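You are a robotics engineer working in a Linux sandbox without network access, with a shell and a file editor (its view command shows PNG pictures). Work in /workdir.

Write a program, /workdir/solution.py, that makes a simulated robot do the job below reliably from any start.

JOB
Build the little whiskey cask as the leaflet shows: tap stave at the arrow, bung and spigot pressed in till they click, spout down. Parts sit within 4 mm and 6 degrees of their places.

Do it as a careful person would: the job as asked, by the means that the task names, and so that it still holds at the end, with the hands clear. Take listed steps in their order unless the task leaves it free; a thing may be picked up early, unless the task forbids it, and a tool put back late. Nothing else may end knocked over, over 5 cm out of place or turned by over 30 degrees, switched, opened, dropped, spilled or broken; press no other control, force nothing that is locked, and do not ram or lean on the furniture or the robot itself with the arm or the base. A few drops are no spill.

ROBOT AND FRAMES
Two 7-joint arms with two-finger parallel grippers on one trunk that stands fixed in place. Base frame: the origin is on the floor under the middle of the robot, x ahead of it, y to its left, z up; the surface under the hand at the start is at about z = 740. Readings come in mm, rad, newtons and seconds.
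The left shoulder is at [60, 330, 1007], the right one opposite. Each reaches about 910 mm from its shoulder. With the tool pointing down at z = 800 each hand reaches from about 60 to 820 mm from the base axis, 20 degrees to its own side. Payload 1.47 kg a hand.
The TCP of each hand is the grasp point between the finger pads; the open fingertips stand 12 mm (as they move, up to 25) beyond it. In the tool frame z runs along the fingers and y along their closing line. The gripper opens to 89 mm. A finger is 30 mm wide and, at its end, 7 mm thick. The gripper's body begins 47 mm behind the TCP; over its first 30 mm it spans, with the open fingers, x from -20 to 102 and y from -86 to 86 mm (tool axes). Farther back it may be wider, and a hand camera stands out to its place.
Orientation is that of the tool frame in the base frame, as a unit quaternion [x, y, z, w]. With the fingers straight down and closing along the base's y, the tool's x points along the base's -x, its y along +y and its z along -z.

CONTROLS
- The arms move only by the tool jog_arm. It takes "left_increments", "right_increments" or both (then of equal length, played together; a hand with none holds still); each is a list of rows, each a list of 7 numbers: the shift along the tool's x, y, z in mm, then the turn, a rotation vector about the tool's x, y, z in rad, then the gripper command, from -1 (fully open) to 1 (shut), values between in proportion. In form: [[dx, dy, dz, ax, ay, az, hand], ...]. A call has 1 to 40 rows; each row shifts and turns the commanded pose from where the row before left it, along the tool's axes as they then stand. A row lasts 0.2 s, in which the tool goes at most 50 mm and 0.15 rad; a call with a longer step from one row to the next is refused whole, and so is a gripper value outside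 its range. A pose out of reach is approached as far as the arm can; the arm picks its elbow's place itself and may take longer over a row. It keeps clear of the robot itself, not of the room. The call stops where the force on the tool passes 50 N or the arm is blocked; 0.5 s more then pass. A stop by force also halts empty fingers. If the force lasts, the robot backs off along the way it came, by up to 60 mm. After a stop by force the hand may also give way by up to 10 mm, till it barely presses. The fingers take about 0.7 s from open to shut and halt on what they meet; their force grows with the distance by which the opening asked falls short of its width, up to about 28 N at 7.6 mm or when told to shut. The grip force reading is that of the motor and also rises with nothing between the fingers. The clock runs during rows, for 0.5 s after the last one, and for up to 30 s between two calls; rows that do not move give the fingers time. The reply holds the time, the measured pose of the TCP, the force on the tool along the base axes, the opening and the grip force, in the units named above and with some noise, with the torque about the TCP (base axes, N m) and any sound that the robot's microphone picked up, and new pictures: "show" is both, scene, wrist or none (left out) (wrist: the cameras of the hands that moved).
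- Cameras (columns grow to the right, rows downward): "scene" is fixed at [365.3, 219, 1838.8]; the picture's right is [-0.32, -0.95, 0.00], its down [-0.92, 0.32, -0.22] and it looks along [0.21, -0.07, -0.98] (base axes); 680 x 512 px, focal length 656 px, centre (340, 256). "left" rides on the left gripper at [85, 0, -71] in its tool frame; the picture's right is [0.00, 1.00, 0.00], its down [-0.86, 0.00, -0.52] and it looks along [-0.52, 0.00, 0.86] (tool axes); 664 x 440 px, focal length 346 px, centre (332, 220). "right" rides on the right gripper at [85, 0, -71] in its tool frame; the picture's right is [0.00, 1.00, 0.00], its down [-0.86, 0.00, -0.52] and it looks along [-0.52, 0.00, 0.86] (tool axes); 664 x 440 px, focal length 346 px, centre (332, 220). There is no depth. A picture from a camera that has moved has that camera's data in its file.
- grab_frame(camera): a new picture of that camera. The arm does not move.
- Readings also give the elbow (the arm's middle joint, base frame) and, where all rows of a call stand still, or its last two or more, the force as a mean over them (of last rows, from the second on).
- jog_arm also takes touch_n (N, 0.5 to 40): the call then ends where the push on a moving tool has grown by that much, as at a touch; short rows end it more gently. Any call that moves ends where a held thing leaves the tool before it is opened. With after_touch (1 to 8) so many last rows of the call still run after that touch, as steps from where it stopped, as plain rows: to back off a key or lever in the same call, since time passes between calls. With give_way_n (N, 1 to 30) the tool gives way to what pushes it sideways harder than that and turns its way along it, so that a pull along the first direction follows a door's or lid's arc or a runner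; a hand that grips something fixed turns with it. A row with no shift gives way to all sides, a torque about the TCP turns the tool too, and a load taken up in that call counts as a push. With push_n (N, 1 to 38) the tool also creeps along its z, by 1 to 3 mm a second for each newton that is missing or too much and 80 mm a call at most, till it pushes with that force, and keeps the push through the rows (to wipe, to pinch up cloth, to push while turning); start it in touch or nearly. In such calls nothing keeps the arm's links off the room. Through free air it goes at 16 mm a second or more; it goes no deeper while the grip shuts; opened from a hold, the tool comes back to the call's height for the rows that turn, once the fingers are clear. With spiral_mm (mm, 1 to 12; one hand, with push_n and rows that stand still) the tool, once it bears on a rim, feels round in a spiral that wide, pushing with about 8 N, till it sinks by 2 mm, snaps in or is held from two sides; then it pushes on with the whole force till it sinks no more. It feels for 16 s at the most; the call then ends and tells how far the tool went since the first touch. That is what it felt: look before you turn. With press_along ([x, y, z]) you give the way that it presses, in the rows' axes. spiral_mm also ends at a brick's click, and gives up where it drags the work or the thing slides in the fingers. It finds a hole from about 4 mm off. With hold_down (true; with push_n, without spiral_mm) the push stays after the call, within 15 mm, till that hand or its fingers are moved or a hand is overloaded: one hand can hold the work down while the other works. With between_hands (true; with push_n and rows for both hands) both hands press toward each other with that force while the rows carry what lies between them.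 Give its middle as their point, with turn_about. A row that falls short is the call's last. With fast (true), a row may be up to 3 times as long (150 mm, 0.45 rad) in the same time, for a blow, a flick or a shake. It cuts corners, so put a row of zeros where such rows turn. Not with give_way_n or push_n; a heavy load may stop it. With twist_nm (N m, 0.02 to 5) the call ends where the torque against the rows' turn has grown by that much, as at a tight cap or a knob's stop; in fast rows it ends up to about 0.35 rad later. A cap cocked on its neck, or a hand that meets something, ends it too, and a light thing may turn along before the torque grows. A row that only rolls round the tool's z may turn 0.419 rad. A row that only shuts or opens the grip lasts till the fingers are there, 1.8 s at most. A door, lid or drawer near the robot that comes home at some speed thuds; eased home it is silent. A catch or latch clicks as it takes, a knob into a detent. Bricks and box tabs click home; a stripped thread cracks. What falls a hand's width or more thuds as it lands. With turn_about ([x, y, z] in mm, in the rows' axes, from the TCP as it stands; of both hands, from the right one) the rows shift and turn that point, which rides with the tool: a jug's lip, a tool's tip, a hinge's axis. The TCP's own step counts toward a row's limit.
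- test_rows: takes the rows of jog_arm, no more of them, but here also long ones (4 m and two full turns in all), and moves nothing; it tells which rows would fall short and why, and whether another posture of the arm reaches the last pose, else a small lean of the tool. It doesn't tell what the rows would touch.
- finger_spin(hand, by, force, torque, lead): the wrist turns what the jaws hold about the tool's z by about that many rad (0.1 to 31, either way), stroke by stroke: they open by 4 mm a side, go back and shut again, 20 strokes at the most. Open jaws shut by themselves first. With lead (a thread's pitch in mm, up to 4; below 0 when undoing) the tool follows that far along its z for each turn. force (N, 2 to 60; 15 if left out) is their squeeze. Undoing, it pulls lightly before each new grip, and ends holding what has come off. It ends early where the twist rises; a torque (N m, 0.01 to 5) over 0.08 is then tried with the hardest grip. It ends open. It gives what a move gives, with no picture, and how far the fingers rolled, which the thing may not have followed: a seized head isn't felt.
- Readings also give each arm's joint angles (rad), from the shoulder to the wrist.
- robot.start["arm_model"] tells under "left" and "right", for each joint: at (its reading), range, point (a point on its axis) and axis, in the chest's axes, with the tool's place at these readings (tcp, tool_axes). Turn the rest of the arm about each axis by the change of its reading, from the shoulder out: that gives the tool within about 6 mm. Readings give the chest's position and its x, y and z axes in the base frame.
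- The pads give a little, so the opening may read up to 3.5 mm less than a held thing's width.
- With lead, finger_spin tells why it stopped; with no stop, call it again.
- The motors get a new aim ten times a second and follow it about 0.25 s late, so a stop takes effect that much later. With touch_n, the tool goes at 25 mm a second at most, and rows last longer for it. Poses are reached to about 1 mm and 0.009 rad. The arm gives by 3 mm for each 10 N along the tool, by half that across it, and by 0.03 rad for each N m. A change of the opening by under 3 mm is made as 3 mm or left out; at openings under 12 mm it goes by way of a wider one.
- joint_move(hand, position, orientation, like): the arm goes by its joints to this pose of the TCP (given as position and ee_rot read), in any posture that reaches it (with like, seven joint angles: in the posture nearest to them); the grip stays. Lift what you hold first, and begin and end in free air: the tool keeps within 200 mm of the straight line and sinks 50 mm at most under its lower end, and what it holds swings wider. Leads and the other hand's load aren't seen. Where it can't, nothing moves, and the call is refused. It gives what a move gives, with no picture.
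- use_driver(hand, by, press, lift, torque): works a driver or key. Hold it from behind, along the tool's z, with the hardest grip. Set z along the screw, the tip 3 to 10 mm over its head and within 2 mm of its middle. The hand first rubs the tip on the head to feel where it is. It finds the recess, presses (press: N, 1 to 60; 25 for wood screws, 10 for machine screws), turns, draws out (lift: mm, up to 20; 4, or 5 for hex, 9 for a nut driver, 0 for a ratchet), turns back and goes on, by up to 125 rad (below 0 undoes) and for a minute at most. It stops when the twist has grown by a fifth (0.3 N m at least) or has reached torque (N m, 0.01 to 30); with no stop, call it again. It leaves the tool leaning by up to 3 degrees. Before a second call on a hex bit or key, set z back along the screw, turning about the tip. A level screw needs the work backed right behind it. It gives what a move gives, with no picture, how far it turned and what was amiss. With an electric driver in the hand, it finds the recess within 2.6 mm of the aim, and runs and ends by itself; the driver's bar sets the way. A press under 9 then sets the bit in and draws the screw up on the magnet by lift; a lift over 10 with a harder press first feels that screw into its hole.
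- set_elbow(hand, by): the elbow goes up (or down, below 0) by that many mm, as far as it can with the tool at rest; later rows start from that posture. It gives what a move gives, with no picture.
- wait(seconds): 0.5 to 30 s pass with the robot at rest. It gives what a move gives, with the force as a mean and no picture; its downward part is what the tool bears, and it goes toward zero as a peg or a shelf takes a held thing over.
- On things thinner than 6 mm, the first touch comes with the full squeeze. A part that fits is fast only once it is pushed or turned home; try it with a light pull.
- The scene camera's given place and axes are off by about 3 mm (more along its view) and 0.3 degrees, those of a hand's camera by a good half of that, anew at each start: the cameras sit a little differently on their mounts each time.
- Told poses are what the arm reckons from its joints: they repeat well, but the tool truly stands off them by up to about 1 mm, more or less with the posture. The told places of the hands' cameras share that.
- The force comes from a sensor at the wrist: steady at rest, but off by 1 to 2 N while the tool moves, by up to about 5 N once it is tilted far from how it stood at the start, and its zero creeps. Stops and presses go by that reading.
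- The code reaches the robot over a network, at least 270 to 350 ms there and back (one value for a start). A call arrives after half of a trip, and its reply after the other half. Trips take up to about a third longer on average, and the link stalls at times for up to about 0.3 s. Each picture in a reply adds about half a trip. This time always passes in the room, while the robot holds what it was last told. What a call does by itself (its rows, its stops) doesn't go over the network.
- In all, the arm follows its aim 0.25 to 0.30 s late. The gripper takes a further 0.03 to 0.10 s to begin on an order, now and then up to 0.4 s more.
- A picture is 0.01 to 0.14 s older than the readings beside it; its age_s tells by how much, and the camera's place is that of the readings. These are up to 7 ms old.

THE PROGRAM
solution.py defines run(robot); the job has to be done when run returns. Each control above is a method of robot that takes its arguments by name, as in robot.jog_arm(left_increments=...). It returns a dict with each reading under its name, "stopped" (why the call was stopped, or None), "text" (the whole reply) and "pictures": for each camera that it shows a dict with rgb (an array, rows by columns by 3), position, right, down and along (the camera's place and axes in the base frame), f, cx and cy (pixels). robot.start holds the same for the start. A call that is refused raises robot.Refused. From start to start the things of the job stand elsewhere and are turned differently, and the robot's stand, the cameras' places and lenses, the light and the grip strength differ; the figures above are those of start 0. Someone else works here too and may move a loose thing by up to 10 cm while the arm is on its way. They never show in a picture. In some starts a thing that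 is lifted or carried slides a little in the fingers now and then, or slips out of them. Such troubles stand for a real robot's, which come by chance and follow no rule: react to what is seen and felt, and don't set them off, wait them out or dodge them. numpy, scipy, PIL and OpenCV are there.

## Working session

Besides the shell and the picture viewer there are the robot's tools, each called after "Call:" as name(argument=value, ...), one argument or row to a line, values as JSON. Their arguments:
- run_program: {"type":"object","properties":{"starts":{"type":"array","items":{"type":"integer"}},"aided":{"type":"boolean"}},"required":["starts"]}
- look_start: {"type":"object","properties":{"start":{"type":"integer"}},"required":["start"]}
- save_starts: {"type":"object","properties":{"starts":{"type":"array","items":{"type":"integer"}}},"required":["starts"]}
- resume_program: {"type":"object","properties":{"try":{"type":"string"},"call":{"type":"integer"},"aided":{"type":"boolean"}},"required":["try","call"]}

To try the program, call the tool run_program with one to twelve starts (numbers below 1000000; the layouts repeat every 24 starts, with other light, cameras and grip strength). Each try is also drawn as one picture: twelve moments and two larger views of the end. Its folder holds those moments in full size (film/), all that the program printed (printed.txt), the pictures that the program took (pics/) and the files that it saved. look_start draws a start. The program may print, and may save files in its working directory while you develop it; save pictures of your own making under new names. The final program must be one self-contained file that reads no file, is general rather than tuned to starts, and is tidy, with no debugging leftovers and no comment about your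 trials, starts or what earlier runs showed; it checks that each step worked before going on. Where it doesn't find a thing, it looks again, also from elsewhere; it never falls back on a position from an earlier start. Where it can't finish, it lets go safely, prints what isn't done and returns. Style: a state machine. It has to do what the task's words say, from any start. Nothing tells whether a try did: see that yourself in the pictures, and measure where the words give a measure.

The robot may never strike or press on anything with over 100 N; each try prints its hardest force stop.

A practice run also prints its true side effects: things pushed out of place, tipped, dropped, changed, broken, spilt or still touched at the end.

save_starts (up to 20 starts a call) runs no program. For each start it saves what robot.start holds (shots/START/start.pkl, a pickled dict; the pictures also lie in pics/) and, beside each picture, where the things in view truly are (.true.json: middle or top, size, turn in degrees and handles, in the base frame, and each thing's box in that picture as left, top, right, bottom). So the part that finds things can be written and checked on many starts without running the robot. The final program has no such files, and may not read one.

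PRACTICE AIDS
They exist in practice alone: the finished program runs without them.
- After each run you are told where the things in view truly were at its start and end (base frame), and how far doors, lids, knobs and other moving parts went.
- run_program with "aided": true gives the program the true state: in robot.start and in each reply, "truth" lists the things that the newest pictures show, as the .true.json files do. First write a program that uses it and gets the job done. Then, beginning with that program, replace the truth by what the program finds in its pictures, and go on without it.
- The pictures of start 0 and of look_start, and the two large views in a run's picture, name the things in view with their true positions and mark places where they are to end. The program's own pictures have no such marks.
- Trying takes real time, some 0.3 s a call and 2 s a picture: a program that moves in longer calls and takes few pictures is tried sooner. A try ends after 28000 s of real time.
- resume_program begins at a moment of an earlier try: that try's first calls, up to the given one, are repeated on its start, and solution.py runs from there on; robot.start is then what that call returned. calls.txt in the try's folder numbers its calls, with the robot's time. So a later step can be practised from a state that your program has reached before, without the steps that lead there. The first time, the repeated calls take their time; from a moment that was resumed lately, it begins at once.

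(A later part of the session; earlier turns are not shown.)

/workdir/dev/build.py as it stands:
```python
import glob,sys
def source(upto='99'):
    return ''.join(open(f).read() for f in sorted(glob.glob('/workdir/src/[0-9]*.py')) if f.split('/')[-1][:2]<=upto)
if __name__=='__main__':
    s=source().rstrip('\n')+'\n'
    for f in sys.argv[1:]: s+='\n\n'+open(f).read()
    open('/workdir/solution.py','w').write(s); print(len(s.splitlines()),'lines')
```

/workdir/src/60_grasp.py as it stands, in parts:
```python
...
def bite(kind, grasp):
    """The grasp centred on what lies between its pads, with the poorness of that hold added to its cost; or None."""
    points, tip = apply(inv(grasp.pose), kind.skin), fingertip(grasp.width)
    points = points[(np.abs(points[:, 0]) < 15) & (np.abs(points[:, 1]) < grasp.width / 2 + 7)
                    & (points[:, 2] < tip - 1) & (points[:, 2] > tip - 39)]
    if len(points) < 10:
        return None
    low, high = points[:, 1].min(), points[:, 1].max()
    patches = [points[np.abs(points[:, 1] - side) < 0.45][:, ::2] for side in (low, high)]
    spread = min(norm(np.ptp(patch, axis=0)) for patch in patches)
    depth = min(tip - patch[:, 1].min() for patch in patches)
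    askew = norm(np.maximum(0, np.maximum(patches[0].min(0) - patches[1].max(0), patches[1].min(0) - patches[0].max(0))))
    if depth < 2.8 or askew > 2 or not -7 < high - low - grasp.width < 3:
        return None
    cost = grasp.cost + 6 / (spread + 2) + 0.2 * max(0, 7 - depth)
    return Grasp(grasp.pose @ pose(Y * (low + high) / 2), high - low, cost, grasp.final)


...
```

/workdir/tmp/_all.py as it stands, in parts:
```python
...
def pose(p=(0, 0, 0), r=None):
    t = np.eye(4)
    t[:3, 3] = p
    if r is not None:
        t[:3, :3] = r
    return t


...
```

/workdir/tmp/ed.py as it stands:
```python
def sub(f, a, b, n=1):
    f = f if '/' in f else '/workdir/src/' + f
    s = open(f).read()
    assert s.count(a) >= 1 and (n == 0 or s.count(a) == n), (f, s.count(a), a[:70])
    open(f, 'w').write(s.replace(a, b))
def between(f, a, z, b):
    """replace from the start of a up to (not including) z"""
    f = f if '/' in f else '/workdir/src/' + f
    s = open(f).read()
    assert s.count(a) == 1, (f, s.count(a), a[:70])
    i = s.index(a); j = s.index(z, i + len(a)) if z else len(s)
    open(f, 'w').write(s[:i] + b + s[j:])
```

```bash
        new = settled(thing.kind, thing.pose, views, screens) if thing in self.loose else refined(thing.kind, thing.pose, views, screens)
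        shown = views[-1].shown_edges(thing.kind.shape, new.pose, screens)
        agreed = views[-1].agreement(thing.kind.shape, new.pose, shown) + 5 > 0.7 * least * shown[1].sum()
        if new.score > least and agreed:
            thing.pose, thing.score = new.pose, new.score
        return new.score > least and agreed

    def recheck(self, thing, views, least=0.22):
        """Whether the views leave a thing where it was; its pose follows what they show of a small shift."""
        screens, core = self.screens(thing), thing.core
        shown = sum(sample(v.open, v.project(core[~v.hidden(core, screens)])).sum() for v in views) / len(core)
        if shown < 0.9:
            return True
        new = refined(thing.kind, thing.pose, views, screens, np.minimum(NEARBY, thing.kind.slack).tolist())
        if new.score > max(0.45, 0.8 * thing.score):
            thing.pose = new.pose
        return new.score > least

    def move_stand(self, t):
        motion = t @ inv(self.stand)
        for thing in (self.fixed["stand"], *self.built.values()):
            thing.pose = motion @ thing.pose

    def watch(self, arm):
        """Has the arm's camera watch the stand from its own side, and follows the stand if that has shifted."""
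        stand, sign, posted = self.fixed["stand"], np.sign(arm.chain.shoulder[1]), arm.post is not None
        eyes = [(stand.pose[:3, 3] + heading(sign * angle) * out + 0.58 * out * Z, abs(angle - 1.95) + (out - 345) / 60)
                for angle in (1.95, 1.7, 2.2, 1.45) for out in (345, 420)]
        view = arm.snap() if posted else self.look(arm, stand.pose[:3, 3] + (-45, -20 * sign, 120), eyes, self.things)
        if view is None:
            raise Trouble(f"the {arm.side} camera has no place to watch from")
        screens = self.screens(stand)
        seen = refined(stand.kind, stand.pose, [view], screens)
        if seen.score < 0.2:
            raise Trouble("the stand isn't where it was")
        if np.dot(apart(seen.pose, stand.pose), (1, 60)) > (1.5 if posted else 5):
            self.move_stand(seen.pose)
        if not posted:
            arm.post = calibrate(STAND, stand.pose, [view], arm.mount, screens, PINNED)[1]

    def check_load(self, arm, views):
        """Measures how the held thing sits between the fingers."""
        arm.check_hold()
        kind, tool = arm.held.kind, arm.tool
        screens, pads = quads_of(self.things), pose(Z * (fingertip(arm.width) - 12))
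        best = refined(kind, arm.load.pose, views, screens, IN_HAND, tool[:3, :3])
        for angle, slide in itertools.product((0, 0.1, -0.1, 0.22, -0.22, 0.4, -0.4), (0, 6)):
            if best.score < 0.6 and (angle or slide):
                t = shifted(tool @ pads @ turn(1, angle) @ inv(pads) @ arm.held.pose, -slide * Z)
                thing = refined(kind, t, views, screens, IN_HAND, tool[:3, :3])
                best = thing if thing.score > best.score + 0.03 else best
        if best.score < 0.35:
            raise Trouble(f"the {kind.name} can't be made out in the hand")
        arm.held = Thing(kind, inv(tool) @ best.pose, best.score)


EOF
cat > src/75_plan.py <<'EOF'
# ---------------------------------------------------------------- deciding what to take, how, and where to put it

# How a thing may be set down to be taken anew: its turn about x, and what speaks against that.
STANCES = {"stave": [(0, 0), (np.pi / 2, 4), (-np.pi / 2, 4)], "bung": [(np.pi / 2, 2), (-np.pi / 2, 2)],
           "hoop": [(0, 3)], "head": [(0, 3)]}
SPIGOT_SEAT = pose((6, 24.9, 35))  # in the holder's frame
SPINS = [turn(2, k * np.pi / 6) for k in range(12)]


class Planner(Bench):
    """Plans on what is known of the bench, and moves nothing."""

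    @property
    def due(self):
        """The leaflet's first step that is still to do, or None."""
        return next((step for step in range(len(STEPS)) if step not in self.built), None)

    def usual_arm(self, kind):
        return self.right if kind.family in ("hoop", "head") else self.left

    def ways_in(self, step, tool):
        """The ways into a step's place with the tool so on the part: a cost, and the part's poses from free air on."""
        place, family = self.place(step), KINDS[STEPS[step]].family
        if family == "stave":
            starts = [(0, (0, 0, 128)), (1.5, (0, 45, 30))]
            starts += [(0.6, (-55, 8, 70)), (1.0, (-55, 8, 30))] * ((step + 1) % 8 not in self.built)
            return [(cost, [place @ pose(np.add(start, (0, 7, 22))), place @ pose((0, 7, 22)), place]) for cost, start in starts]
        if family == "spigot":
            return [(0, [place @ pose(start) for start in ((-45, 0, 25), (-24, 0, 0), (0, 0, 0))])]
        # The fingertips have to stay above the staves, or the head's knob.
        tips = apply(tool, grid((-15.6, 15.6), (-9, 9), [fingertip(10)]))[:, 2].min()
        floor = STAVE_TOPS - PLACES[step][2, 3] if family == "hoop" else 0
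        end = shifted(place, max(0, floor + 1.5 - tips) * Z)
        return [(0, [shifted(end @ spin, 35 * Z), end @ spin]) for spin in SPINS]

    def free_spots(self, arm, thing):
        """Places on the bench near the arm that will need the thing, with their cost and the room round them."""
        points = thinned(np.concatenate([self.strays] + [other.dots for other in self.things if other is not thing]), 7)
        usual = self.usual_arm(thing.kind)
        home = np.array([410, np.sign(usual.chain.shoulder[1]) * (270 if arm is usual else 90)])
        places = grid(np.arange(340, 620, 20), np.arange(-380, 540, 20))
        gaps = np.minimum(cKDTree(points[:, :2]).query(places)[0], norm(places - self.stand[:2, 3]) - 90)
        tall = points[points[:, 2] > TABLE + 55, :2]
        wide = np.minimum(gaps, cKDTree(tall).query(places)[0] - 45) if len(tall) else gaps
        costs = norm(places - home) / 200 + 25 / np.clip(wide, 1, 90) + 1e3 * (wide < 36)
        spots = []
        for k in np.argsort(costs):
            if costs[k] < 3 and len(spots) < 6 and all(norm(places[k] - place) > 55 for place, _, _ in spots):
                spots.append((places[k], costs[k], gaps[k]))
        return spots

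    def ways_down(self, arm, thing):
        """The same for setting a thing down where it can be taken anew."""
        if thing.kind.family == "spigot":
            return [(2, [shifted(seat, 40 * Z), seat]) for holder in self.fixed.values() if holder.kind.name == "holder"
                    for seat in [holder.pose @ SPIGOT_SEAT]]
        ways = []
        for (place, cost, gap), (angle, extra) in itertools.product(self.free_spots(arm, thing), STANCES[thing.kind.family]):
            corners = apply(turn(0, angle), thing.kind.shape.corners)
            if gap > norm(corners[:, :2]).max() + 10:
                goals = [pose(np.r_[place, TABLE - corners[:, 2].min()]) @ spin @ turn(0, angle) for spin in SPINS]
                ways += [(cost + extra, [shifted(goal, 45 * Z), goal]) for goal in goals]
        return ways

    def best_way(self, arm, room, tool, width, ways):
        """The cheapest of the ways that the arm can go with the tool so on its load: cost, first posture and poses."""
        best = np.inf, None, None
        for extra, poses in sorted(ways, key=lambda way: way[0]):
            tools = [t @ tool for t in poses] + [backed(poses[-1] @ tool, 50)]
            if extra + 0.3 < best[0] and tools[-1][2, 2] < -0.2 and arm.chain.slack(np.array(tools)).min() > 2:
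                gap = min(room.body(t, width + 12, 14) for t in tools)
                if gap > 2 and room.fingers(tools[-2], width + 12, width, 1) > -1.5:
                    q, cost = arm.posture(room, tools[0], tools[1:], near=0.05)
                    best = min(best, (cost + extra + 4 / gap - 0.33, q, poses), key=lambda option: option[0])
        return best

    def at_hand(self, thing):
        """Whether setting the thing down anew could bring nothing."""
        arm = self.usual_arm(thing.kind)
        upright = thing.tilt < 0.06 and abs(thing.skin[:, 2].min() - TABLE) < 3
        return upright and norm((thing.middle - arm.chain.shoulder)[:2]) < 520 and norm((thing.middle - self.stand[:3, 3])[:2]) > 140

    def plan_grasp(self, arm, thing, due, ceiling=np.inf):
        """The best grasp to put a thing in its place, if it is due, or else to set it down where it is handier."""
        room, step, kind = self.room(arm, [thing], alone=True), self.due, thing.kind
        down = [] if self.at_hand(thing) else self.ways_down(arm, thing)
        aside = -2.0 if kind.family == "stave" and (step - 1) % 8 in self.built and (step + 1) % 8 not in self.built else 0.0

        def finish(grasp):
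            tool, cost = squared(kind, grasp.pose), np.inf
            if grasp.final and due:
                cost = self.best_way(arm, room, tool, grasp.width, self.ways_in(step, tool))[0]
            grasp.final = cost < np.inf
            return cost if grasp.final else self.best_way(arm, room, tool, grasp.width, down)[0]

        return best_grasp(arm, thing, [g for g in grasps_of(kind, aside) if down or g.final and due], room, finish, ceiling)

    def plan_slide(self, arm, thing, due, ceiling=np.inf):
        """The best slide after which the thing can be taken."""
        def grasp_after(moved):
            kept, thing.pose = thing.pose, moved.pose
            grasp = self.plan_grasp(arm, thing, due)
            thing.pose = kept
            return grasp

        if thing.kind.size < 100 or ceiling < np.inf:
            return None
        return best_slide(arm, thing, grasps_of(thing.kind), self.room(arm, [thing], alone=True), grasp_after)

    def hemmed_in(self):
        """The loose things that could no longer be taken once the cask stands."""
        cask = [Thing(KINDS[STEPS[step]], self.place(step)) for step in range(8)]
        return [thing for thing in self.loose if thing.kind.name != "tap stave" and thing.kind.family != "spigot"
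                and norm((thing.middle - self.stand[:3, 3])[:2]) < 230
                and not any(best_grasp(arm, thing, grasps_of(thing.kind), self.room(arm, [thing], cask, alone=True), lambda grasp: 0, 9)
                            for arm in (self.usual_arm(thing.kind), self.usual_arm(thing.kind).other))]

    def candidates(self):
        """Rounds of (planner, thing, whether it is due) to try in turn, till one of a round has a plan."""
        wanted, staves = self.all_of(STEPS[self.due]), self.all_of("stave")
        leaning = [stave for stave in staves if not propped_by(stave, self.fixed.values())
                   and propped_by(stave, [t for t in self.things if t is not stave])]
        leaners = {stave: [other for other in leaning if other is not stave and norm(other.middle - stave.middle) < 130
                           and not propped_by(other, [t for t in self.things if t not in (stave, other)])] for stave in staves}
        free = [thing for thing in wanted if not leaners.get(thing)]
        upon = [other for thing in wanted for other in leaners.get(thing, []) if other not in wanted]
        near = [other for other in self.loose if other not in wanted and any(norm(other.middle - t.middle) < 150 for t in wanted)]
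        rounds = [(self.plan_grasp, self.hemmed_in() if not self.built else []), (self.plan_grasp, free), (self.plan_grasp, upon),
                  (self.plan_grasp, [thing for thing in wanted if thing not in free]), (self.plan_slide, wanted),
                  (self.plan_grasp, near), (self.plan_slide, near)]
        return [[(planner, thing, thing in wanted) for thing in things] for planner, things in rounds]

    def next_move(self):
        """The arm, the thing, its planner and the plan for what comes next; or None."""
        for options in self.candidates():
            for usual in (True, False):
                best = None
                for planner, thing, due in sorted(options, key=lambda option: option[1].tilt):
                    arm = self.usual_arm(thing.kind) if usual else self.usual_arm(thing.kind).other
                    plan = functools.partial(planner, arm, thing, due)
                    action = plan(best[3].cost if best else np.inf)
                    best = (arm, thing, plan, action) if action else best
                if best:
                    return best
        return None


EOF
cat > src/80_job.py <<'EOF'
# ---------------------------------------------------------------- the job

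SURVEY_SHIFTS = [(0, 0), (-45, 40), (35, -45), (-40, -45), (30, 50)]


class Job(Planner):
    """The state machine: each state is a method that gives the name of the next."""

    def __init__(self, robot):
        super().__init__(robot)
        self.hand, self.thing, self.plan, self.action = self.left, None, None, None
        self.surveys, self.calibrated = 0, False
        self.moves = self.troubles = 0  # since the last part went in
        self.home = set()  # the steps whose parts are pressed in

    def step(self, state):
        try:
            return getattr(self, state)()
        except Trouble as trouble:
            print(f"{state}: {trouble}")
            self.troubles += 1
            return "recover" if self.troubles < 9 else "give_up"

    def onward(self):
        if any(step in self.built and step not in self.home for step in (BUNG_STEP, SPIGOT_STEP)):
            return "press_home"
        return "inspect" if self.due is None else "choose"

    def build_in(self, step, thing):
        self.built[step] = thing
        self.moves = self.troubles = 0
        return self.onward()

    # ------------------------------------------------------------ finding and taking

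    def survey(self):
        """Looks over the whole bench, each time from other places."""
        shift = SURVEY_SHIFTS[self.surveys % len(SURVEY_SHIFTS)]
        self.surveys += 1
        views = {arm: self.sweep(arm, shift) for arm in (self.right, self.left)}
        both = views[self.left] + views[self.right]
        self.forget_moved(both)
        self.find_fixed(both)
        if "stand" not in self.fixed or "leaflet" not in self.fixed:
            raise Trouble("the stand or the leaflet isn't in sight")
        self.find_loose(both)
        self.set_bounds()
        if not self.calibrated:
            self.move_stand(self.set_up_camera(self.left, views[self.left]))
            self.set_up_camera(self.right, views[self.right])
            self.calibrated = True
            for thing in self.things:
                if thing is not self.fixed["stand"]:
                    self.refit(thing, views[self.left if thing.middle[1] > 0 else self.right], 0.2)
        for thing, step in itertools.product(list(self.loose), range(len(STEPS))):
            if STEPS[step] == thing.kind.name and step not in self.built and (self.misplaced(step, thing) < (4, 0.1)).all():
                self.loose.remove(thing)
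                self.built[step] = thing
        return self.onward()

    def choose(self):
        self.moves += 1
        if self.moves > 20:
            return "give_up"
        move = self.next_move()
        if move is None:
            raise Trouble(f"no {STEPS[self.due]} can be taken")
        self.hand, self.thing, self.plan, self.action = move
        return "approach"

    def approach(self):
        """Looks at the thing from the side and from over it, and plans anew on what shows."""
        arm, thing = self.hand, self.thing
        if arm.crowded([self.action.posture]):
            self.park(arm.other)
        views = [v for v in [self.side_view(arm, thing, [(self.action.above @ CAMERA)[:3, 3]])] if v]
        for look in range(3):
            self.go(arm, self.action.posture, [self.action.poses[0], self.action.poses[-1]])
            views.append(arm.snap())
            if not self.refit(thing, views):
                self.loose.remove(thing)
                raise Trouble(f"the {thing.kind.name} isn't where it was")
            for other in [*self.loose, *self.fixed.values()] * (look == 0):
                if other not in (thing, self.fixed["stand"]) and norm(other.middle - thing.middle) < 190 and not self.recheck(other, views):
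                    raise Trouble(f"the {other.kind.name} isn't where it was")
            self.action = self.plan()
            if self.action is None:
                return "choose"
            if np.dot(apart(arm.tool, self.action.above), (1, 100)) < 25:
                break
        else:
            self.go(arm, self.action.posture, [self.action.poses[0], self.action.poses[-1]])
        return "take" if isinstance(self.action, Grasp) else "slide"

    def take(self):
        arm, thing, grasp = self.hand, self.thing, self.action
        tool, free, lifted = grasp.poses
        arm.failures.append(tool)
        arm.opening = grasp.opening
        arm.move(grasp.above, stride=10)
        arm.grip(grasp.opening)
        arm.move(backed(tool, 36), stride=20, exact=True)
        if arm.feel(tool, stride=5) > 2.5:
            raise Trouble(f"the fingers met something on the way to the {thing.kind.name}")
        arm.grip(0)
        if not -4.5 < arm.width - grasp.width < 2.5:
            arm.grip(grasp.opening)
            raise Trouble(f"the {thing.kind.name} isn't between the fingers as it should be")
        self.loose.remove(thing)
        arm.held, arm.held_width = Thing(thing.kind, inv(squared(thing.kind, grasp.pose))), grasp.width
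        arm.trail = [lifted]
        stopped = arm.jog(line(arm.aim, free, 7) + line(free, lifted, 25))
        if stopped:
            arm.held = None
            arm.grip(grasp.opening)
            arm.trail = [backed(arm.tool, 60)]
            raise Trouble(f"the {thing.kind.name} doesn't lift: {stopped}")
        arm.failures.pop()
        self.check_load(arm, [arm.snap()])
        return "set_" + thing.kind.family if grasp.final else "set_down"

    def slide(self):
        """Presses two fingertips on the thing and draws it along."""
        arm, thing, slide = self.hand, self.thing, self.action
        arm.opening = SPAN - 7
        arm.move(slide.above, stride=10)
        arm.grip(SPAN - 7)
        arm.move(shifted(slide.poses[0], 9 * Z), stride=15, exact=True)
        arm.failures.append(slide.poses[0])
        if not 0.5 < arm.feel(shifted(slide.poses[0], -7 * Z), touch=3, stride=1.5) < 13:
            raise Trouble(f"the fingertips don't meet the {thing.kind.name} as they should")
        first = arm.aim
        arm.press(-Z, 5, [t @ inv(slide.poses[0]) @ first for t in slide.poses[1:]])
        thing.pose = shifted(arm.tool @ inv(first) @ thing.pose, 0)
        arm.trail = [shifted(backed(arm.tool, 45), 35 * Z), shifted(arm.tool, 12 * Z)]
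        arm.retreat()
        views = [arm.snap()]
        views += [v for v in [self.side_view(arm, thing, [views[0].eye])] if v]
        if not self.refit(thing, views):
            self.loose.remove(thing)
            raise Trouble(f"the {thing.kind.name} didn't slide as it should")
        return "choose"

    # ------------------------------------------------------------ setting parts in

    def both_views(self):
        return [self.hand.other.snap(), self.hand.snap()]

    def carry(self, ways):
        """Brings the load to the start of the best of the ways, under the other hand's eye; gives that way's poses."""
        arm, tool = self.hand, inv(self.hand.held.pose)
        if arm.other.post is not None:
            self.watch(arm.other)
        stand = self.stand
        _, q, poses = self.best_way(arm, self.room(arm, alone=True), tool, arm.held_width, ways(tool))
        if q is None:
            raise Trouble(f"there is no way on with the {arm.held.kind.name} as it is held")
        self.go(arm, q, [t @ tool for t in poses[1:]])
        if arm.other.post is None:
            self.watch(arm.other)
        if self.stand is not stand:
            raise Trouble("the stand has moved")
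        return poses

    def sighted(self, shape, t, views, shown, slack=(2, 2, 1, 1e-3, 1e-3, 0.01)):
        """The motion that takes a shape from its pose to where the views show it, if they do."""
        seen, share, total = fit(shape, t, views, slack, screens=self.screens(*shown))
        return seen @ inv(t) if share > 0.3 and total > 15 else SAME

    def hold_at(self, t, stride=20.0):
        self.hand.move(t @ inv(self.hand.held.pose), stride, exact=True)

    def feel_to(self, t, touch=5.0, stride=3.0):
        return self.hand.feel(t @ inv(self.hand.held.pose), touch, stride)

    def let_go(self, play, back=50):
        """Opens the fingers by play and draws the hand back; gives the thing as it was left."""
        arm, thing = self.hand, self.hand.load
        arm.held = None
        arm.grip(arm.held_width + play)
        arm.trail = [backed(arm.aim, back)]
        arm.retreat()
        return thing

    def set_down(self):
        """Sets the load on the bench, to be taken anew."""
        arm = self.hand
        goal = self.carry(lambda tool: self.ways_down(arm, arm.load))[-1]
        for height in (8, 3):
            self.check_load(arm, self.both_views())
            self.hold_at(shifted(goal, height * Z))
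        self.feel_to(shifted(goal, -0.8 * Z), touch=3, stride=1)
        thing = self.let_go(20 if arm.held.kind.size > 100 else 10)
        self.loose.append(thing)
        if not self.refit(thing, self.both_views()):
            self.loose.remove(thing)
            raise Trouble(f"the {thing.kind.name} didn't stay as it was set down")
        return "choose"

    def set_stave(self):
        """Down beside its neighbours, in toward the middle just over the rim, and down into the groove."""
        arm, step = self.hand, self.due
        start, low, slot = self.carry(functools.partial(self.ways_in, step))
        self.check_load(arm, self.both_views())
        self.hold_at(start)
        if self.feel_to(low, stride=5) > 3:
            raise Trouble("the stave met something on its way down")
        views = self.both_views()
        self.check_load(arm, views)
        slot = self.sighted(STAND, self.stand, views[1:], [self.fixed["stand"]]) @ slot
        self.hold_at(slot @ pose((0, 5, 21)), stride=3)
        self.feel_to(slot @ pose((0, 0.5, 20.5)), touch=6, stride=1.5)
        if self.feel_to(slot @ pose(-1.2 * Z), touch=6, stride=2) > 4:
            raise Trouble("the stave doesn't go into the groove")
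        return self.confirm(step, self.let_go(10))

    def confirm(self, step, thing, limits=(3.5, 0.09)):
        """Checks by eye that the part sits in its place."""
        self.built[step] = thing
        if not self.refit(thing, self.both_views(), 0.3) or (self.misplaced(step, thing) > limits).any():
            del self.built[step]
            raise Trouble(f"the {thing.kind.name} isn't in its place")
        return self.build_in(step, thing)

    def centre_over(self, end, height, shape, t, shown):
        """Brings the load to a height over its end pose, going by how both cameras see it and its target."""
        for _ in range(2):
            views = self.both_views()
            self.check_load(self.hand, views)
            goal = self.sighted(shape, t, views, shown) @ end
            self.hold_at(shifted(goal, height * Z), stride=10)
        return goal

    def set_hoop(self):
        """Level and centred over the staves; from there it slides down to its ledge."""
        step, staves = self.due, [self.built[k] for k in range(8)]
        end = self.carry(functools.partial(self.ways_in, step))[-1]
        end = self.centre_over(end, 7, CASK, self.stand, staves)
        if self.feel_to(end, touch=3, stride=1.5) > 3:
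            raise Trouble("the hoop doesn't go over the staves")
        hoop = self.let_go(16)
        hoop.pose = self.place(step)
        return self.confirm(step, hoop)

    def set_head(self):
        staves = [self.built[k] for k in range(8)]
        end = self.carry(functools.partial(self.ways_in, HEAD_STEP))[-1]
        end = self.centre_over(end, 14, CASK, self.stand, staves)
        if self.feel_to(shifted(end, -1.5 * Z), touch=4, stride=2) > 4.5:
            raise Trouble("the head doesn't go into the cask")
        return self.confirm(HEAD_STEP, self.let_go(16))

    # ------------------------------------------------------------ when something goes wrong

    def recover(self):
        """Back into free air; then once more with what is held, or on with a new look at the bench."""
        for arm in (self.left, self.right):
            arm.held = arm.held if arm.holds else None
            arm.retreat()
        if not self.hand.held:
            return "survey"
        if self.troubles < 3 and self.action.final:
            return "set_" + self.hand.held.kind.family
        return "set_down" if self.troubles % 2 else "unload"

    def unload(self):
        """Lowers the load on a free spot till it touches, however it is held, and lets go."""
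        arm = self.hand
        room = self.room(arm, alone=True)
        for place, _, _ in sorted(self.free_spots(arm, arm.load), key=lambda spot: -min(spot[2], 90)):
            for spin in SPINS:
                tool = pose(np.r_[place, TABLE + arm.held.kind.size + 45], spin[:3, :3] @ frame(-Z, X))
                low = shifted(tool, -(arm.held.kind.size + 18) * Z)
                q, _ = arm.posture(room, tool, [low])
                if q is not None and room.body(low, WIDE) > 8:
                    self.go(arm, q, [low])
                    arm.feel(low, touch=3, stride=5)
                    self.let_go(20)
                    return "survey"
        raise Trouble(f"there is no place to put the {arm.held.kind.name}")

    def give_up(self):
        for way_out_of_it in (self.recover, lambda: self.hand.held and self.unload(), lambda: self.park(self.hand)):
            try:
                way_out_of_it()
            except Trouble as trouble:
                print(trouble)
        left = [name for step, name in enumerate(STEPS) if step not in self.built or step >= BUNG_STEP and step not in self.home]
        print("Not done:", ", ".join(left) or "the last check")
        return "done"


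def run(robot):
    job, state = Job(robot), "survey"
    while state != "done":
        state = job.step(state)
EOF
cat > tmp/e3.py <<'EOF'
from ed import *
D='/workdir/dev/debug.py'
between(D,'@wrap(Job, "pick")','def run(robot)','''@wrap(Bench, "recheck")
def _(old, self, thing, views, *a):
    before = thing.pose; ok = old(self, thing, views, *a)
    if not ok or np.dot(apart(before, thing.pose), (1, 60)) > 1.5:
        log("recheck", thing.kind.name, ok, thing.middle.round(), deg(offset(before, thing.pose)))
        if not ok: overlay("recheck", views, [thing])
    return ok
@wrap(Bench, "move_stand")
def _(old, self, t):
    log("stand moved", deg(offset(self.stand, t))); old(self, t)
@wrap(Job, "sighted")
def _(old, self, shape, t, views, *a, **k):
    m = old(self, shape, t, views, *a, **k); log("sighted", m is not SAME, deg(offset(t, m @ t))); return m
@wrap(Job, "confirm")
def _(old, self, step, thing, *a, **k):
    try: return old(self, step, thing, *a, **k)
    finally: log("CONFIRM", step, thing.kind.name, (self.misplaced(step, thing) * (1, 57.3)).round(1), deg(offset(PLACES[step], inv(self.stand) @ thing.pose)))
def describe(job):
    a, th = job.action, job.thing
    s = "%s %s %s tilt %.0f cost %.1f " % (job.hand.side, th.kind.name, th.middle.round(), np.degrees(th.tilt), a.cost)
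    if isinstance(a, Grasp): return s + "final %d width %.1f open %.1f at %s way %s down %.0f" % (a.final, a.width, a.opening, a.pose[:3, 3].round(1), a.pose[:3, 2], np.degrees(np.arccos(-a.poses[0][2, 2])))
    return s + "SLIDE %s" % deg(offset(th.pose, a.goal))
@wrap(Job, "take")
def _(old, self): log("TAKE", describe(self)); return old(self)
@wrap(Job, "slide")
def _(old, self): log("TAKE", describe(self)); return old(self)
_print = print
def print(*a): log("PRINT", *a); _print(*a)
KEEP = ("bounds", "side", "strays", "surveys", "calibrated", "moves", "troubles", "home")
def dump(job, state):
    pack = lambda t: (t.kind.name, t.pose, t.score)
    d = {k: getattr(job, k) for k in KEEP}; d["bounds"] = None; d["hand"] = job.hand.side; d["final"] = getattr(job.action, "final", None); d["reading"] = {k: v for k, v in job.left.reading.items() if k not in ("pictures", "truth")}
    arms = {a.side: (a.camera, a.mount, a.post, a.aim, a.opening, a.held and pack(a.held), a.held_width) for a in (job.left, job.right)}
    pickle.dump((state, DBG["calls"], d, arms, [pack(t) for t in job.fixed.values()], [pack(t) for t in job.loose], {k: pack(t) for k, t in job.built.items()}), open("state%04d.pkl" % DBG["calls"], "wb"))
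def restore(job, name):
    state, DBG["calls"], d, arms, fixed, loose, built = pickle.load(open(name, "rb"))
    un = lambda p: Thing(KINDS[p[0]], p[1], p[2])
    job.left.reading.update(d.pop("reading")); job.hand = getattr(job, d.pop("hand")); job.action = Grasp(SAME, 0, 0, d.pop("final"))
    job.__dict__.update(d); job.fixed = {p[0]: un(p) for p in fixed}; job.loose = [un(p) for p in loose]; job.built = {k: un(p) for k, p in built.items()}
    job.set_bounds()
    for a in (job.left, job.right):
        a.camera, a.mount, a.post, a.aim, a.opening, held, a.held_width = arms[a.side]; a.held = held and un(held)
    return state
''')
between(D,'def run(robot)',None,'''def run(robot):
    start = robot.start
    if CONF.get("resume"):
        robot.start = start = {**pickle.load(open(CONF["resume"], "rb"))[2]["reading"], "pictures": {s: dict(position=np.zeros(3), along=Z, right=X) for s in ("left", "right")}}
    job, state = Job(robot), "survey"
    if CONF.get("resume"): state = restore(job, CONF["resume"]); state = CONF.get("state", state)
    steps = 0
    try:
        while state != "done" and steps < CONF.get("steps", 9999) and state != CONF.get("until") and len(job.built) < CONF.get("built", 99) and job.troubles < CONF.get("troubles", 99):
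            if state not in ("approach", "take", "slide") and job.calibrated: dump(job, state)
            log("STATE", state, "built", len(job.built), "real %.0f" % (time.time() - DBG["t0"]))
            state = job.step(state); steps += 1
        dump(job, state)
    except Exception:
        log(traceback.format_exc()); _print(traceback.format_exc()[-500:])
    log("END", state, "built", len(job.built), "real %.0f" % (time.time() - DBG["t0"]))
    _print("END", state, "built", len(job.built), "calls", DBG["calls"])
''')
EOF
cd tmp && python3 e3.py && cd .. && echo 'dict(steps=1)' > dev/conf.txt && python3 dev/build.py dev/debug.py && python3 -m pyflakes solution.py 2>/dev/null; cd tmp && python3 - <<'EOF'
from lib import *
for lay in (0,1,2,5,7):
    m,K=pickle.load(open('k%d.pkl'%lay,'rb'));K=dict(K)
    if 'holder' in K and 'spigot' in K: print(lay,offset(SAME,inv(K['holder'])@K['spigot']))
for n,k in KINDS.items():
    if k.loose:
        G=grasps_of(k);B=[bite(k,g) for g in G]
        print(n,len(G),sum(b is not None for b in B),[ (round(b.width,1),round(b.cost,1)) if b else None for g,b in zip(G,B) if g.final][::(32 if 'hoop' in n else 24 if k.round else 2)])
EOF
```

```text
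2389 lines
0 [-105.56  390.31   24.36   -2.21   -0.16    1.72]
1 [ 6.95 25.03 33.26 -0.35 -0.07 -0.01]
2 [ 6.41 24.87 34.53 -0.01 -0.01  0.  ]
5 [ 6.67 24.79 34.4   0.01 -0.01  0.  ]
7 [ 6.87 24.71 34.18  0.01 -0.   -0.  ]
oak stave 400 328 [(np.float64(11.6), np.float64(0.4)), (np.float64(11.4), np.float64(1.3))]
tap stave 400 302 [(np.float64(11.6), np.float64(0.4)), (np.float64(11.4), np.float64(1.3))]
iron hoop 160 64 [(np.float64(3.9), np.float64(0.3)), None, None, None, None]
copper hoop 160 64 [(np.float64(4.4), np.float64(0.3)), None, None, None, None]
brass hoop 160 64 [(np.float64(4.3), np.float64(0.4)), None, None, None, None]
head 120 120 [(np.float64(31.6), np.float64(0.4)), (np.float64(31.6), np.float64(0.7)), (np.float64(31.6), np.float64(1.0)), (np.float64(31.6), np.float64(1.3)), (np.float64(31.6), np.float64(1.6))]
bung 312 312 [(np.float64(23.0), np.float64(0.5)), (np.float64(23.0), np.float64(0.8)), (np.float64(23.0), np.float64(1.0)), (np.float64(23.0), np.float64(1.3)), (np.float64(23.0), np.float64(1.6)), (np.float64(23.0), np.float64(2.9))]
spigot 94 92 [(np.float64(15.6), np.float64(0.2)), (np.float64(15.6), np.float64(0.9)), (np.float64(15.6), np.float64(1.6)), (np.float64(15.6), np.float64(0.4)), (np.float64(15.6), np.float64(1.0)), (np.float64(15.6), np.float64(1.7)), (np.float64(15.6), np.float64(0.5)), (np.float64(15.6), np.float64(1.2)), (np.float64(15.6), np.float64(1.9)), (np.float64(15.6), np.float64(0.7)), (np.float64(15.6), np.float64(1.4)), (np.float64(15.6), np.float64(2.7)), (np.float64(15.6), np.float64(0.9)), (np.float64(15.6), np.float64(1.9)), None]
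```

```bash
cd /workdir/tmp && cat > e4.py <<'EOF'
from ed import *
sub('60_grasp.py','''    patches = [points[np.abs(points[:, 1] - side) < 0.45][:, ::2] for side in (low, high)]''','''    give = 1.5 if kind.family == "hoop" else 0.45
    patches = [points[np.abs(points[:, 1] - side) < give][:, ::2] for side in (low, high)]''')
sub('75_plan.py','pose((6, 24.9, 35))','pose((6.7, 24.8, 34.6))')
EOF
python3 e4.py && cd .. && python3 dev/build.py dev/debug.py
```

```text
2390 lines
```

Call:
run_program(
  starts=[216,217,218,219],
)

```text
start 216: the program crashed; ended at 0 s after 0 calls; force stops 0; side effects: none; picture: runs/013_start216/film.png
truly, at the start (base frame, mm): cask stand middle [509.0, 125.0, 761.0], turned -91.0 degrees; tap stave middle [542.0, 460.0, 808.0], turned -101.0 degrees; oak stave middle [531.0, 389.0, 808.0], turned -100.0 degrees; oak stave middle [509.0, 321.0, 808.0], turned -100.0 degrees; oak stave middle [688.0, 483.0, 749.0], turned -99.0 degrees; oak stave middle [593.0, 482.0, 754.0], turned 163.0 degrees; oak stave middle [541.0, 308.0, 799.0], turned -119.0 degrees; oak stave middle [900.0, 415.0, 748.0], turned -165.0 degrees; oak stave middle [808.0, 397.0, 748.0], turned 172.0 degrees; iron hoop middle [528.0, -62.0, 746.0], turned 90.0 degrees; copper hoop middle [708.0, -57.0, 746.0], turned -86.0 degrees; brass hoop middle [516.0, -211.0, 746.0], turned 112.0 degrees; cask head middle [774.0, -216.0, 754.0], turned 81.0 degrees; bung middle [763.0, 63.0, 752.0], turned 91.0 degrees; brass spigot middle [676.0, 107.0, 773.0], turned -86.0 degrees; stave holder middle [612.0, 374.0, 750.0], turned -100.0 degrees
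truly, at the end (base frame, mm): cask stand middle [509.0, 125.0, 761.0], turned -91.0 degrees; tap stave middle [542.0, 460.0, 808.0], turned -101.0 degrees; oak stave middle [531.0, 389.0, 808.0], turned -100.0 degrees; oak stave middle [509.0, 321.0, 808.0], turned -100.0 degrees; oak stave middle [688.0, 483.0, 749.0], turned -99.0 degrees; oak stave middle [593.0, 482.0, 754.0], turned 163.0 degrees; oak stave middle [541.0, 308.0, 799.0], turned -119.0 degrees; oak stave middle [900.0, 415.0, 748.0], turned -165.0 degrees; oak stave middle [808.0, 397.0, 748.0], turned 172.0 degrees; iron hoop middle [528.0, -62.0, 746.0], turned 90.0 degrees; copper hoop middle [708.0, -57.0, 746.0], turned -86.0 degrees; brass hoop middle [516.0, -211.0, 746.0], turned 112.0 degrees; cask head middle [774.0, -216.0, 754.0], turned 81.0 degrees; bung middle [763.0, 63.0, 752.0], turned 91.0 degrees; brass spigot middle [676.0, 107.0, 773.0], turned -86.0 degrees; stave holder middle [612.0, 374.0, 750.0], turned -100.0 degrees
Traceback (most recent call last):
  File "solution.py", line 2384, in run
    log("STATE", state, "built", len(job.built), "real %.0f" % (time.time() - DBG["t0"]))
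    ~~~^^^^^^^^^^^^^^^^^^^^^^^^^^^^^^^^^^^^^^^^^^^^^^^^^^^^^^^^^^^^^^^^^^^^^^^^^^^^^^^^^^
  File "solution.py", line 2271, in log
    def log(*a): print("[%d]" % DBG["calls"], *a, file=LOG)
                 ~~~~~^^^^^^^^^^^^^^^^^^^^^^^^^^^^^^^^^^^^^
TypeError: print() got an unexpected keyword argument 'file'

During handling of the above exception, another exception occurred:

Traceback (most recent call last):
  File "solution.py", line 2388, in run
    log(traceback.format_exc()); _print(traceback.format_exc()[-500:])
    ~~~^^^^^^^^^^^^^^^^^^^^^^^^
  File "solution.py", line 2271, in log
    def log(*a): print("[%d]" % DBG["calls"], *a, file=LOG)
                 ~~~~~^^^^^^^^^^^^^^^^^^^^^^^^^^^^^^^^^^^^^
TypeError: print() got an unexpected keyword argument 'file'

start 217: the program crashed; ended at 0 s after 0 calls; force stops 0; side effects: none; picture: runs/013_start217/film.png
truly, at the start (base frame, mm): cask stand middle [592.0, 60.0, 761.0], turned -90.0 degrees; tap stave middle [566.0, 357.0, 808.0], turned -90.0 degrees; oak stave middle [400.0, 252.0, 748.0], turned 122.0 degrees; oak stave middle [534.0, 193.0, 749.0], turned 0.0 degrees; oak stave middle [590.0, 432.0, 748.0], turned -151.0 degrees; oak stave middle [670.0, 298.0, 768.0], turned 82.0 degrees; oak stave middle [618.0, 220.0, 808.0], turned 33.0 degrees; oak stave middle [710.0, 451.0, 748.0], turned 106.0 degrees; oak stave middle [691.0, 382.0, 755.0], turned -172.0 degrees; iron hoop middle [414.0, -52.0, 746.0], turned -78.0 degrees; copper hoop middle [724.0, -100.0, 746.0], turned -84.0 degrees; brass hoop middle [423.0, -285.0, 746.0], turned -151.0 degrees; cask head middle [826.0, -271.0, 754.0], turned 114.0 degrees; bung middle [761.0, 13.0, 762.0], turned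 -84.0 degrees; brass spigot middle [757.0, 66.0, 773.0], turned -84.0 degrees; finial middle [570.0, -405.0, 759.0], turned -90.0 degrees
truly, at the end (base frame, mm): cask stand middle [592.0, 60.0, 761.0], turned -90.0 degrees; tap stave middle [566.0, 357.0, 808.0], turned -90.0 degrees; oak stave middle [400.0, 252.0, 748.0], turned 122.0 degrees; oak stave middle [534.0, 193.0, 749.0], turned 0.0 degrees; oak stave middle [590.0, 432.0, 748.0], turned -151.0 degrees; oak stave middle [670.0, 298.0, 768.0], turned 82.0 degrees; oak stave middle [618.0, 220.0, 808.0], turned 33.0 degrees; oak stave middle [710.0, 451.0, 748.0], turned 106.0 degrees; oak stave middle [691.0, 382.0, 755.0], turned -172.0 degrees; iron hoop middle [414.0, -52.0, 746.0], turned -78.0 degrees; copper hoop middle [724.0, -100.0, 746.0], turned -84.0 degrees; brass hoop middle [423.0, -285.0, 746.0], turned -151.0 degrees; cask head middle [826.0, -271.0, 754.0], turned 114.0 degrees; bung middle [761.0, 13.0, 762.0], turned -84.0 degrees; brass spigot middle [757.0, 66.0, 773.0], turned -84.0 degrees; finial middle [570.0, -405.0, 759.0], turned -90.0 degrees
Traceback (most recent call last):
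  File "solution.py", line 2384, in run
    log("STATE", state, "built", len(job.built), "real %.0f" % (time.time() - DBG["t0"]))
    ~~~^^^^^^^^^^^^^^^^^^^^^^^^^^^^^^^^^^^^^^^^^^^^^^^^^^^^^^^^^^^^^^^^^^^^^^^^^^^^^^^^^^
  File "solution.py", line 2271, in log
    def log(*a): print("[%d]" % DBG["calls"], *a, file=LOG)
                 ~~~~~^^^^^^^^^^^^^^^^^^^^^^^^^^^^^^^^^^^^^
TypeError: print() got an unexpected keyword argument 'file'

During handling of the above exception, another exception occurred:

Traceback (most recent call last):
  File "solution.py", line 2388, in run
    log(traceback.format_exc()); _print(traceback.format_exc()[-500:])
    ~~~^^^^^^^^^^^^^^^^^^^^^^^^
  File "solution.py", line 2271, in log
    def log(*a): print("[%d]" % DBG["calls"], *a, file=LOG)
                 ~~~~~^^^^^^^^^^^^^^^^^^^^^^^^^^^^^^^^^^^^^
TypeError: print() got an unexpected keyword argument 'file'

start 218: the program crashed; ended at 0 s after 0 calls; force stops 0; side effects: none; picture: runs/013_start218/film.png
truly, at the start (base frame, mm): cask stand middle [572.0, 73.0, 761.0], turned 97.0 degrees; tap stave middle [566.0, 357.0, 808.0], turned -90.0 degrees; oak stave middle [607.0, 320.0, 808.0], turned -117.0 degrees; oak stave middle [663.0, 241.0, 769.0], turned -90.0 degrees; oak stave middle [647.0, 455.0, 748.0], turned 69.0 degrees; oak stave middle [760.0, 280.0, 765.0], turned 73.0 degrees; oak stave middle [713.0, 201.0, 754.0], turned -46.0 degrees; oak stave middle [873.0, 311.0, 802.0], turned 46.0 degrees; oak stave middle [815.0, 320.0, 749.0], turned -31.0 degrees; iron hoop middle [551.0, -111.0, 746.0], turned -90.0 degrees; copper hoop middle [729.0, -108.0, 746.0], turned -99.0 degrees; brass hoop middle [487.0, -268.0, 746.0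], turned 56.0 degrees; cask head middle [722.0, -270.0, 754.0], turned 122.0 degrees; bung middle [804.0, 13.0, 752.0], turned -164.0 degrees; brass spigot middle [726.0, 81.0, 773.0], turned -91.0 degrees; finial middle [570.0, -405.0, 759.0], turned -90.0 degrees
truly, at the end (base frame, mm): cask stand middle [572.0, 73.0, 761.0], turned 97.0 degrees; tap stave middle [566.0, 357.0, 808.0], turned -90.0 degrees; oak stave middle [607.0, 320.0, 808.0], turned -117.0 degrees; oak stave middle [663.0, 241.0, 769.0], turned -90.0 degrees; oak stave middle [647.0, 455.0, 748.0], turned 69.0 degrees; oak stave middle [760.0, 280.0, 765.0], turned 73.0 degrees; oak stave middle [713.0, 201.0, 754.0], turned -46.0 degrees; oak stave middle [873.0, 311.0, 802.0], turned 46.0 degrees; oak stave middle [815.0, 320.0, 749.0], turned -31.0 degrees; iron hoop middle [551.0, -111.0, 746.0], turned -90.0 degrees; copper hoop middle [729.0, -108.0, 746.0], turned -99.0 degrees; brass hoop middle [487.0, -268.0, 746.0], turned 56.0 degrees; cask head middle [722.0, -270.0, 754.0], turned 122.0 degrees; bung middle [804.0, 13.0, 752.0], turned -164.0 degrees; brass spigot middle [726.0, 81.0, 773.0], turned -91.0 degrees; finial middle [570.0, -405.0, 759.0], turned -90.0 degrees
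Traceback (most recent call last):
  File "solution.py", line 2384, in run
    log("STATE", state, "built", len(job.built), "real %.0f" % (time.time() - DBG["t0"]))
    ~~~^^^^^^^^^^^^^^^^^^^^^^^^^^^^^^^^^^^^^^^^^^^^^^^^^^^^^^^^^^^^^^^^^^^^^^^^^^^^^^^^^^
  File "solution.py", line 2271, in log
    def log(*a): print("[%d]" % DBG["calls"], *a, file=LOG)
                 ~~~~~^^^^^^^^^^^^^^^^^^^^^^^^^^^^^^^^^^^^^
TypeError: print() got an unexpected keyword argument 'file'

During handling of the above exception, another exception occurred:

Traceback (most recent call last):
  File "solution.py", line 2388, in run
    log(traceback.format_exc()); _print(traceback.format_exc()[-500:])
    ~~~^^^^^^^^^^^^^^^^^^^^^^^^
  File "solution.py", line 2271, in log
    def log(*a): print("[%d]" % DBG["calls"], *a, file=LOG)
                 ~~~~~^^^^^^^^^^^^^^^^^^^^^^^^^^^^^^^^^^^^^
TypeError: print() got an unexpected keyword argument 'file'

start 219: the program crashed; ended at 0 s after 0 calls; force stops 0; side effects: none; picture: runs/013_start219/film.png
truly, at the start (base frame, mm): cask stand middle [611.0, 64.0, 761.0], turned -90.0 degrees; tap stave middle [566.0, 357.0, 808.0], turned -90.0 degrees; oak stave middle [568.0, 285.0, 808.0], turned -90.0 degrees; oak stave middle [376.0, 179.0, 748.0], turned -1.0 degrees; oak stave middle [623.0, 440.0, 748.0], turned 122.0 degrees; oak stave middle [786.0, 401.0, 750.0], turned 84.0 degrees; oak stave middle [631.0, 152.0, 773.0], turned 14.0 degrees; oak stave middle [823.0, 342.0, 802.0], turned 28.0 degrees; oak stave middle [767.0, 320.0, 750.0], turned -3.0 degrees; iron hoop middle [554.0, -119.0, 746.0], turned -88.0 degrees; copper hoop middle [740.0, -100.0, 746.0], turned -90.0 degrees; brass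 hoop middle [482.0, -282.0, 746.0], turned -54.0 degrees; cask head middle [739.0, -251.0, 754.0], turned 116.0 degrees; bung middle [768.0, -3.0, 752.0], turned -54.0 degrees; brass spigot middle [766.0, 113.0, 773.0], turned -102.0 degrees; stave holder middle [650.0, 285.0, 750.0], turned -90.0 degrees
truly, at the end (base frame, mm): cask stand middle [611.0, 64.0, 761.0], turned -90.0 degrees; tap stave middle [566.0, 357.0, 808.0], turned -90.0 degrees; oak stave middle [568.0, 285.0, 808.0], turned -90.0 degrees; oak stave middle [376.0, 179.0, 748.0], turned -1.0 degrees; oak stave middle [623.0, 440.0, 748.0], turned 122.0 degrees; oak stave middle [786.0, 401.0, 750.0], turned 84.0 degrees; oak stave middle [631.0, 152.0, 773.0], turned 14.0 degrees; oak stave middle [823.0, 342.0, 802.0], turned 28.0 degrees; oak stave middle [767.0, 320.0, 750.0], turned -3.0 degrees; iron hoop middle [554.0, -119.0, 746.0], turned -88.0 degrees; copper hoop middle [740.0, -100.0, 746.0], turned -90.0 degrees; brass hoop middle [482.0, -282.0, 746.0], turned -54.0 degrees; cask head middle [739.0, -251.0, 754.0], turned 116.0 degrees; bung middle [768.0, -3.0, 752.0], turned -54.0 degrees; brass spigot middle [766.0, 113.0, 773.0], turned -102.0 degrees; stave holder middle [650.0, 285.0, 750.0], turned -90.0 degrees
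Traceback (most recent call last):
  File "solution.py", line 2384, in run
    log("STATE", state, "built", len(job.built), "real %.0f" % (time.time() - DBG["t0"]))
    ~~~^^^^^^^^^^^^^^^^^^^^^^^^^^^^^^^^^^^^^^^^^^^^^^^^^^^^^^^^^^^^^^^^^^^^^^^^^^^^^^^^^^
  File "solution.py", line 2271, in log
    def log(*a): print("[%d]" % DBG["calls"], *a, file=LOG)
                 ~~~~~^^^^^^^^^^^^^^^^^^^^^^^^^^^^^^^^^^^^^
TypeError: print() got an unexpected keyword argument 'file'

During handling of the above exception, another exception occurred:

Traceback (most recent call last):
  File "solution.py", line 2388, in run
    log(traceback.format_exc()); _print(traceback.format_exc()[-500:])
    ~~~^^^^^^^^^^^^^^^^^^^^^^^^
  File "solution.py", line 2271, in log
    def log(*a): print("[%d]" % DBG["calls"], *a, file=LOG)
                 ~~~~~^^^^^^^^^^^^^^^^^^^^^^^^^^^^^^^^^^^^^
TypeError: print() got an unexpected keyword argument 'file'
```

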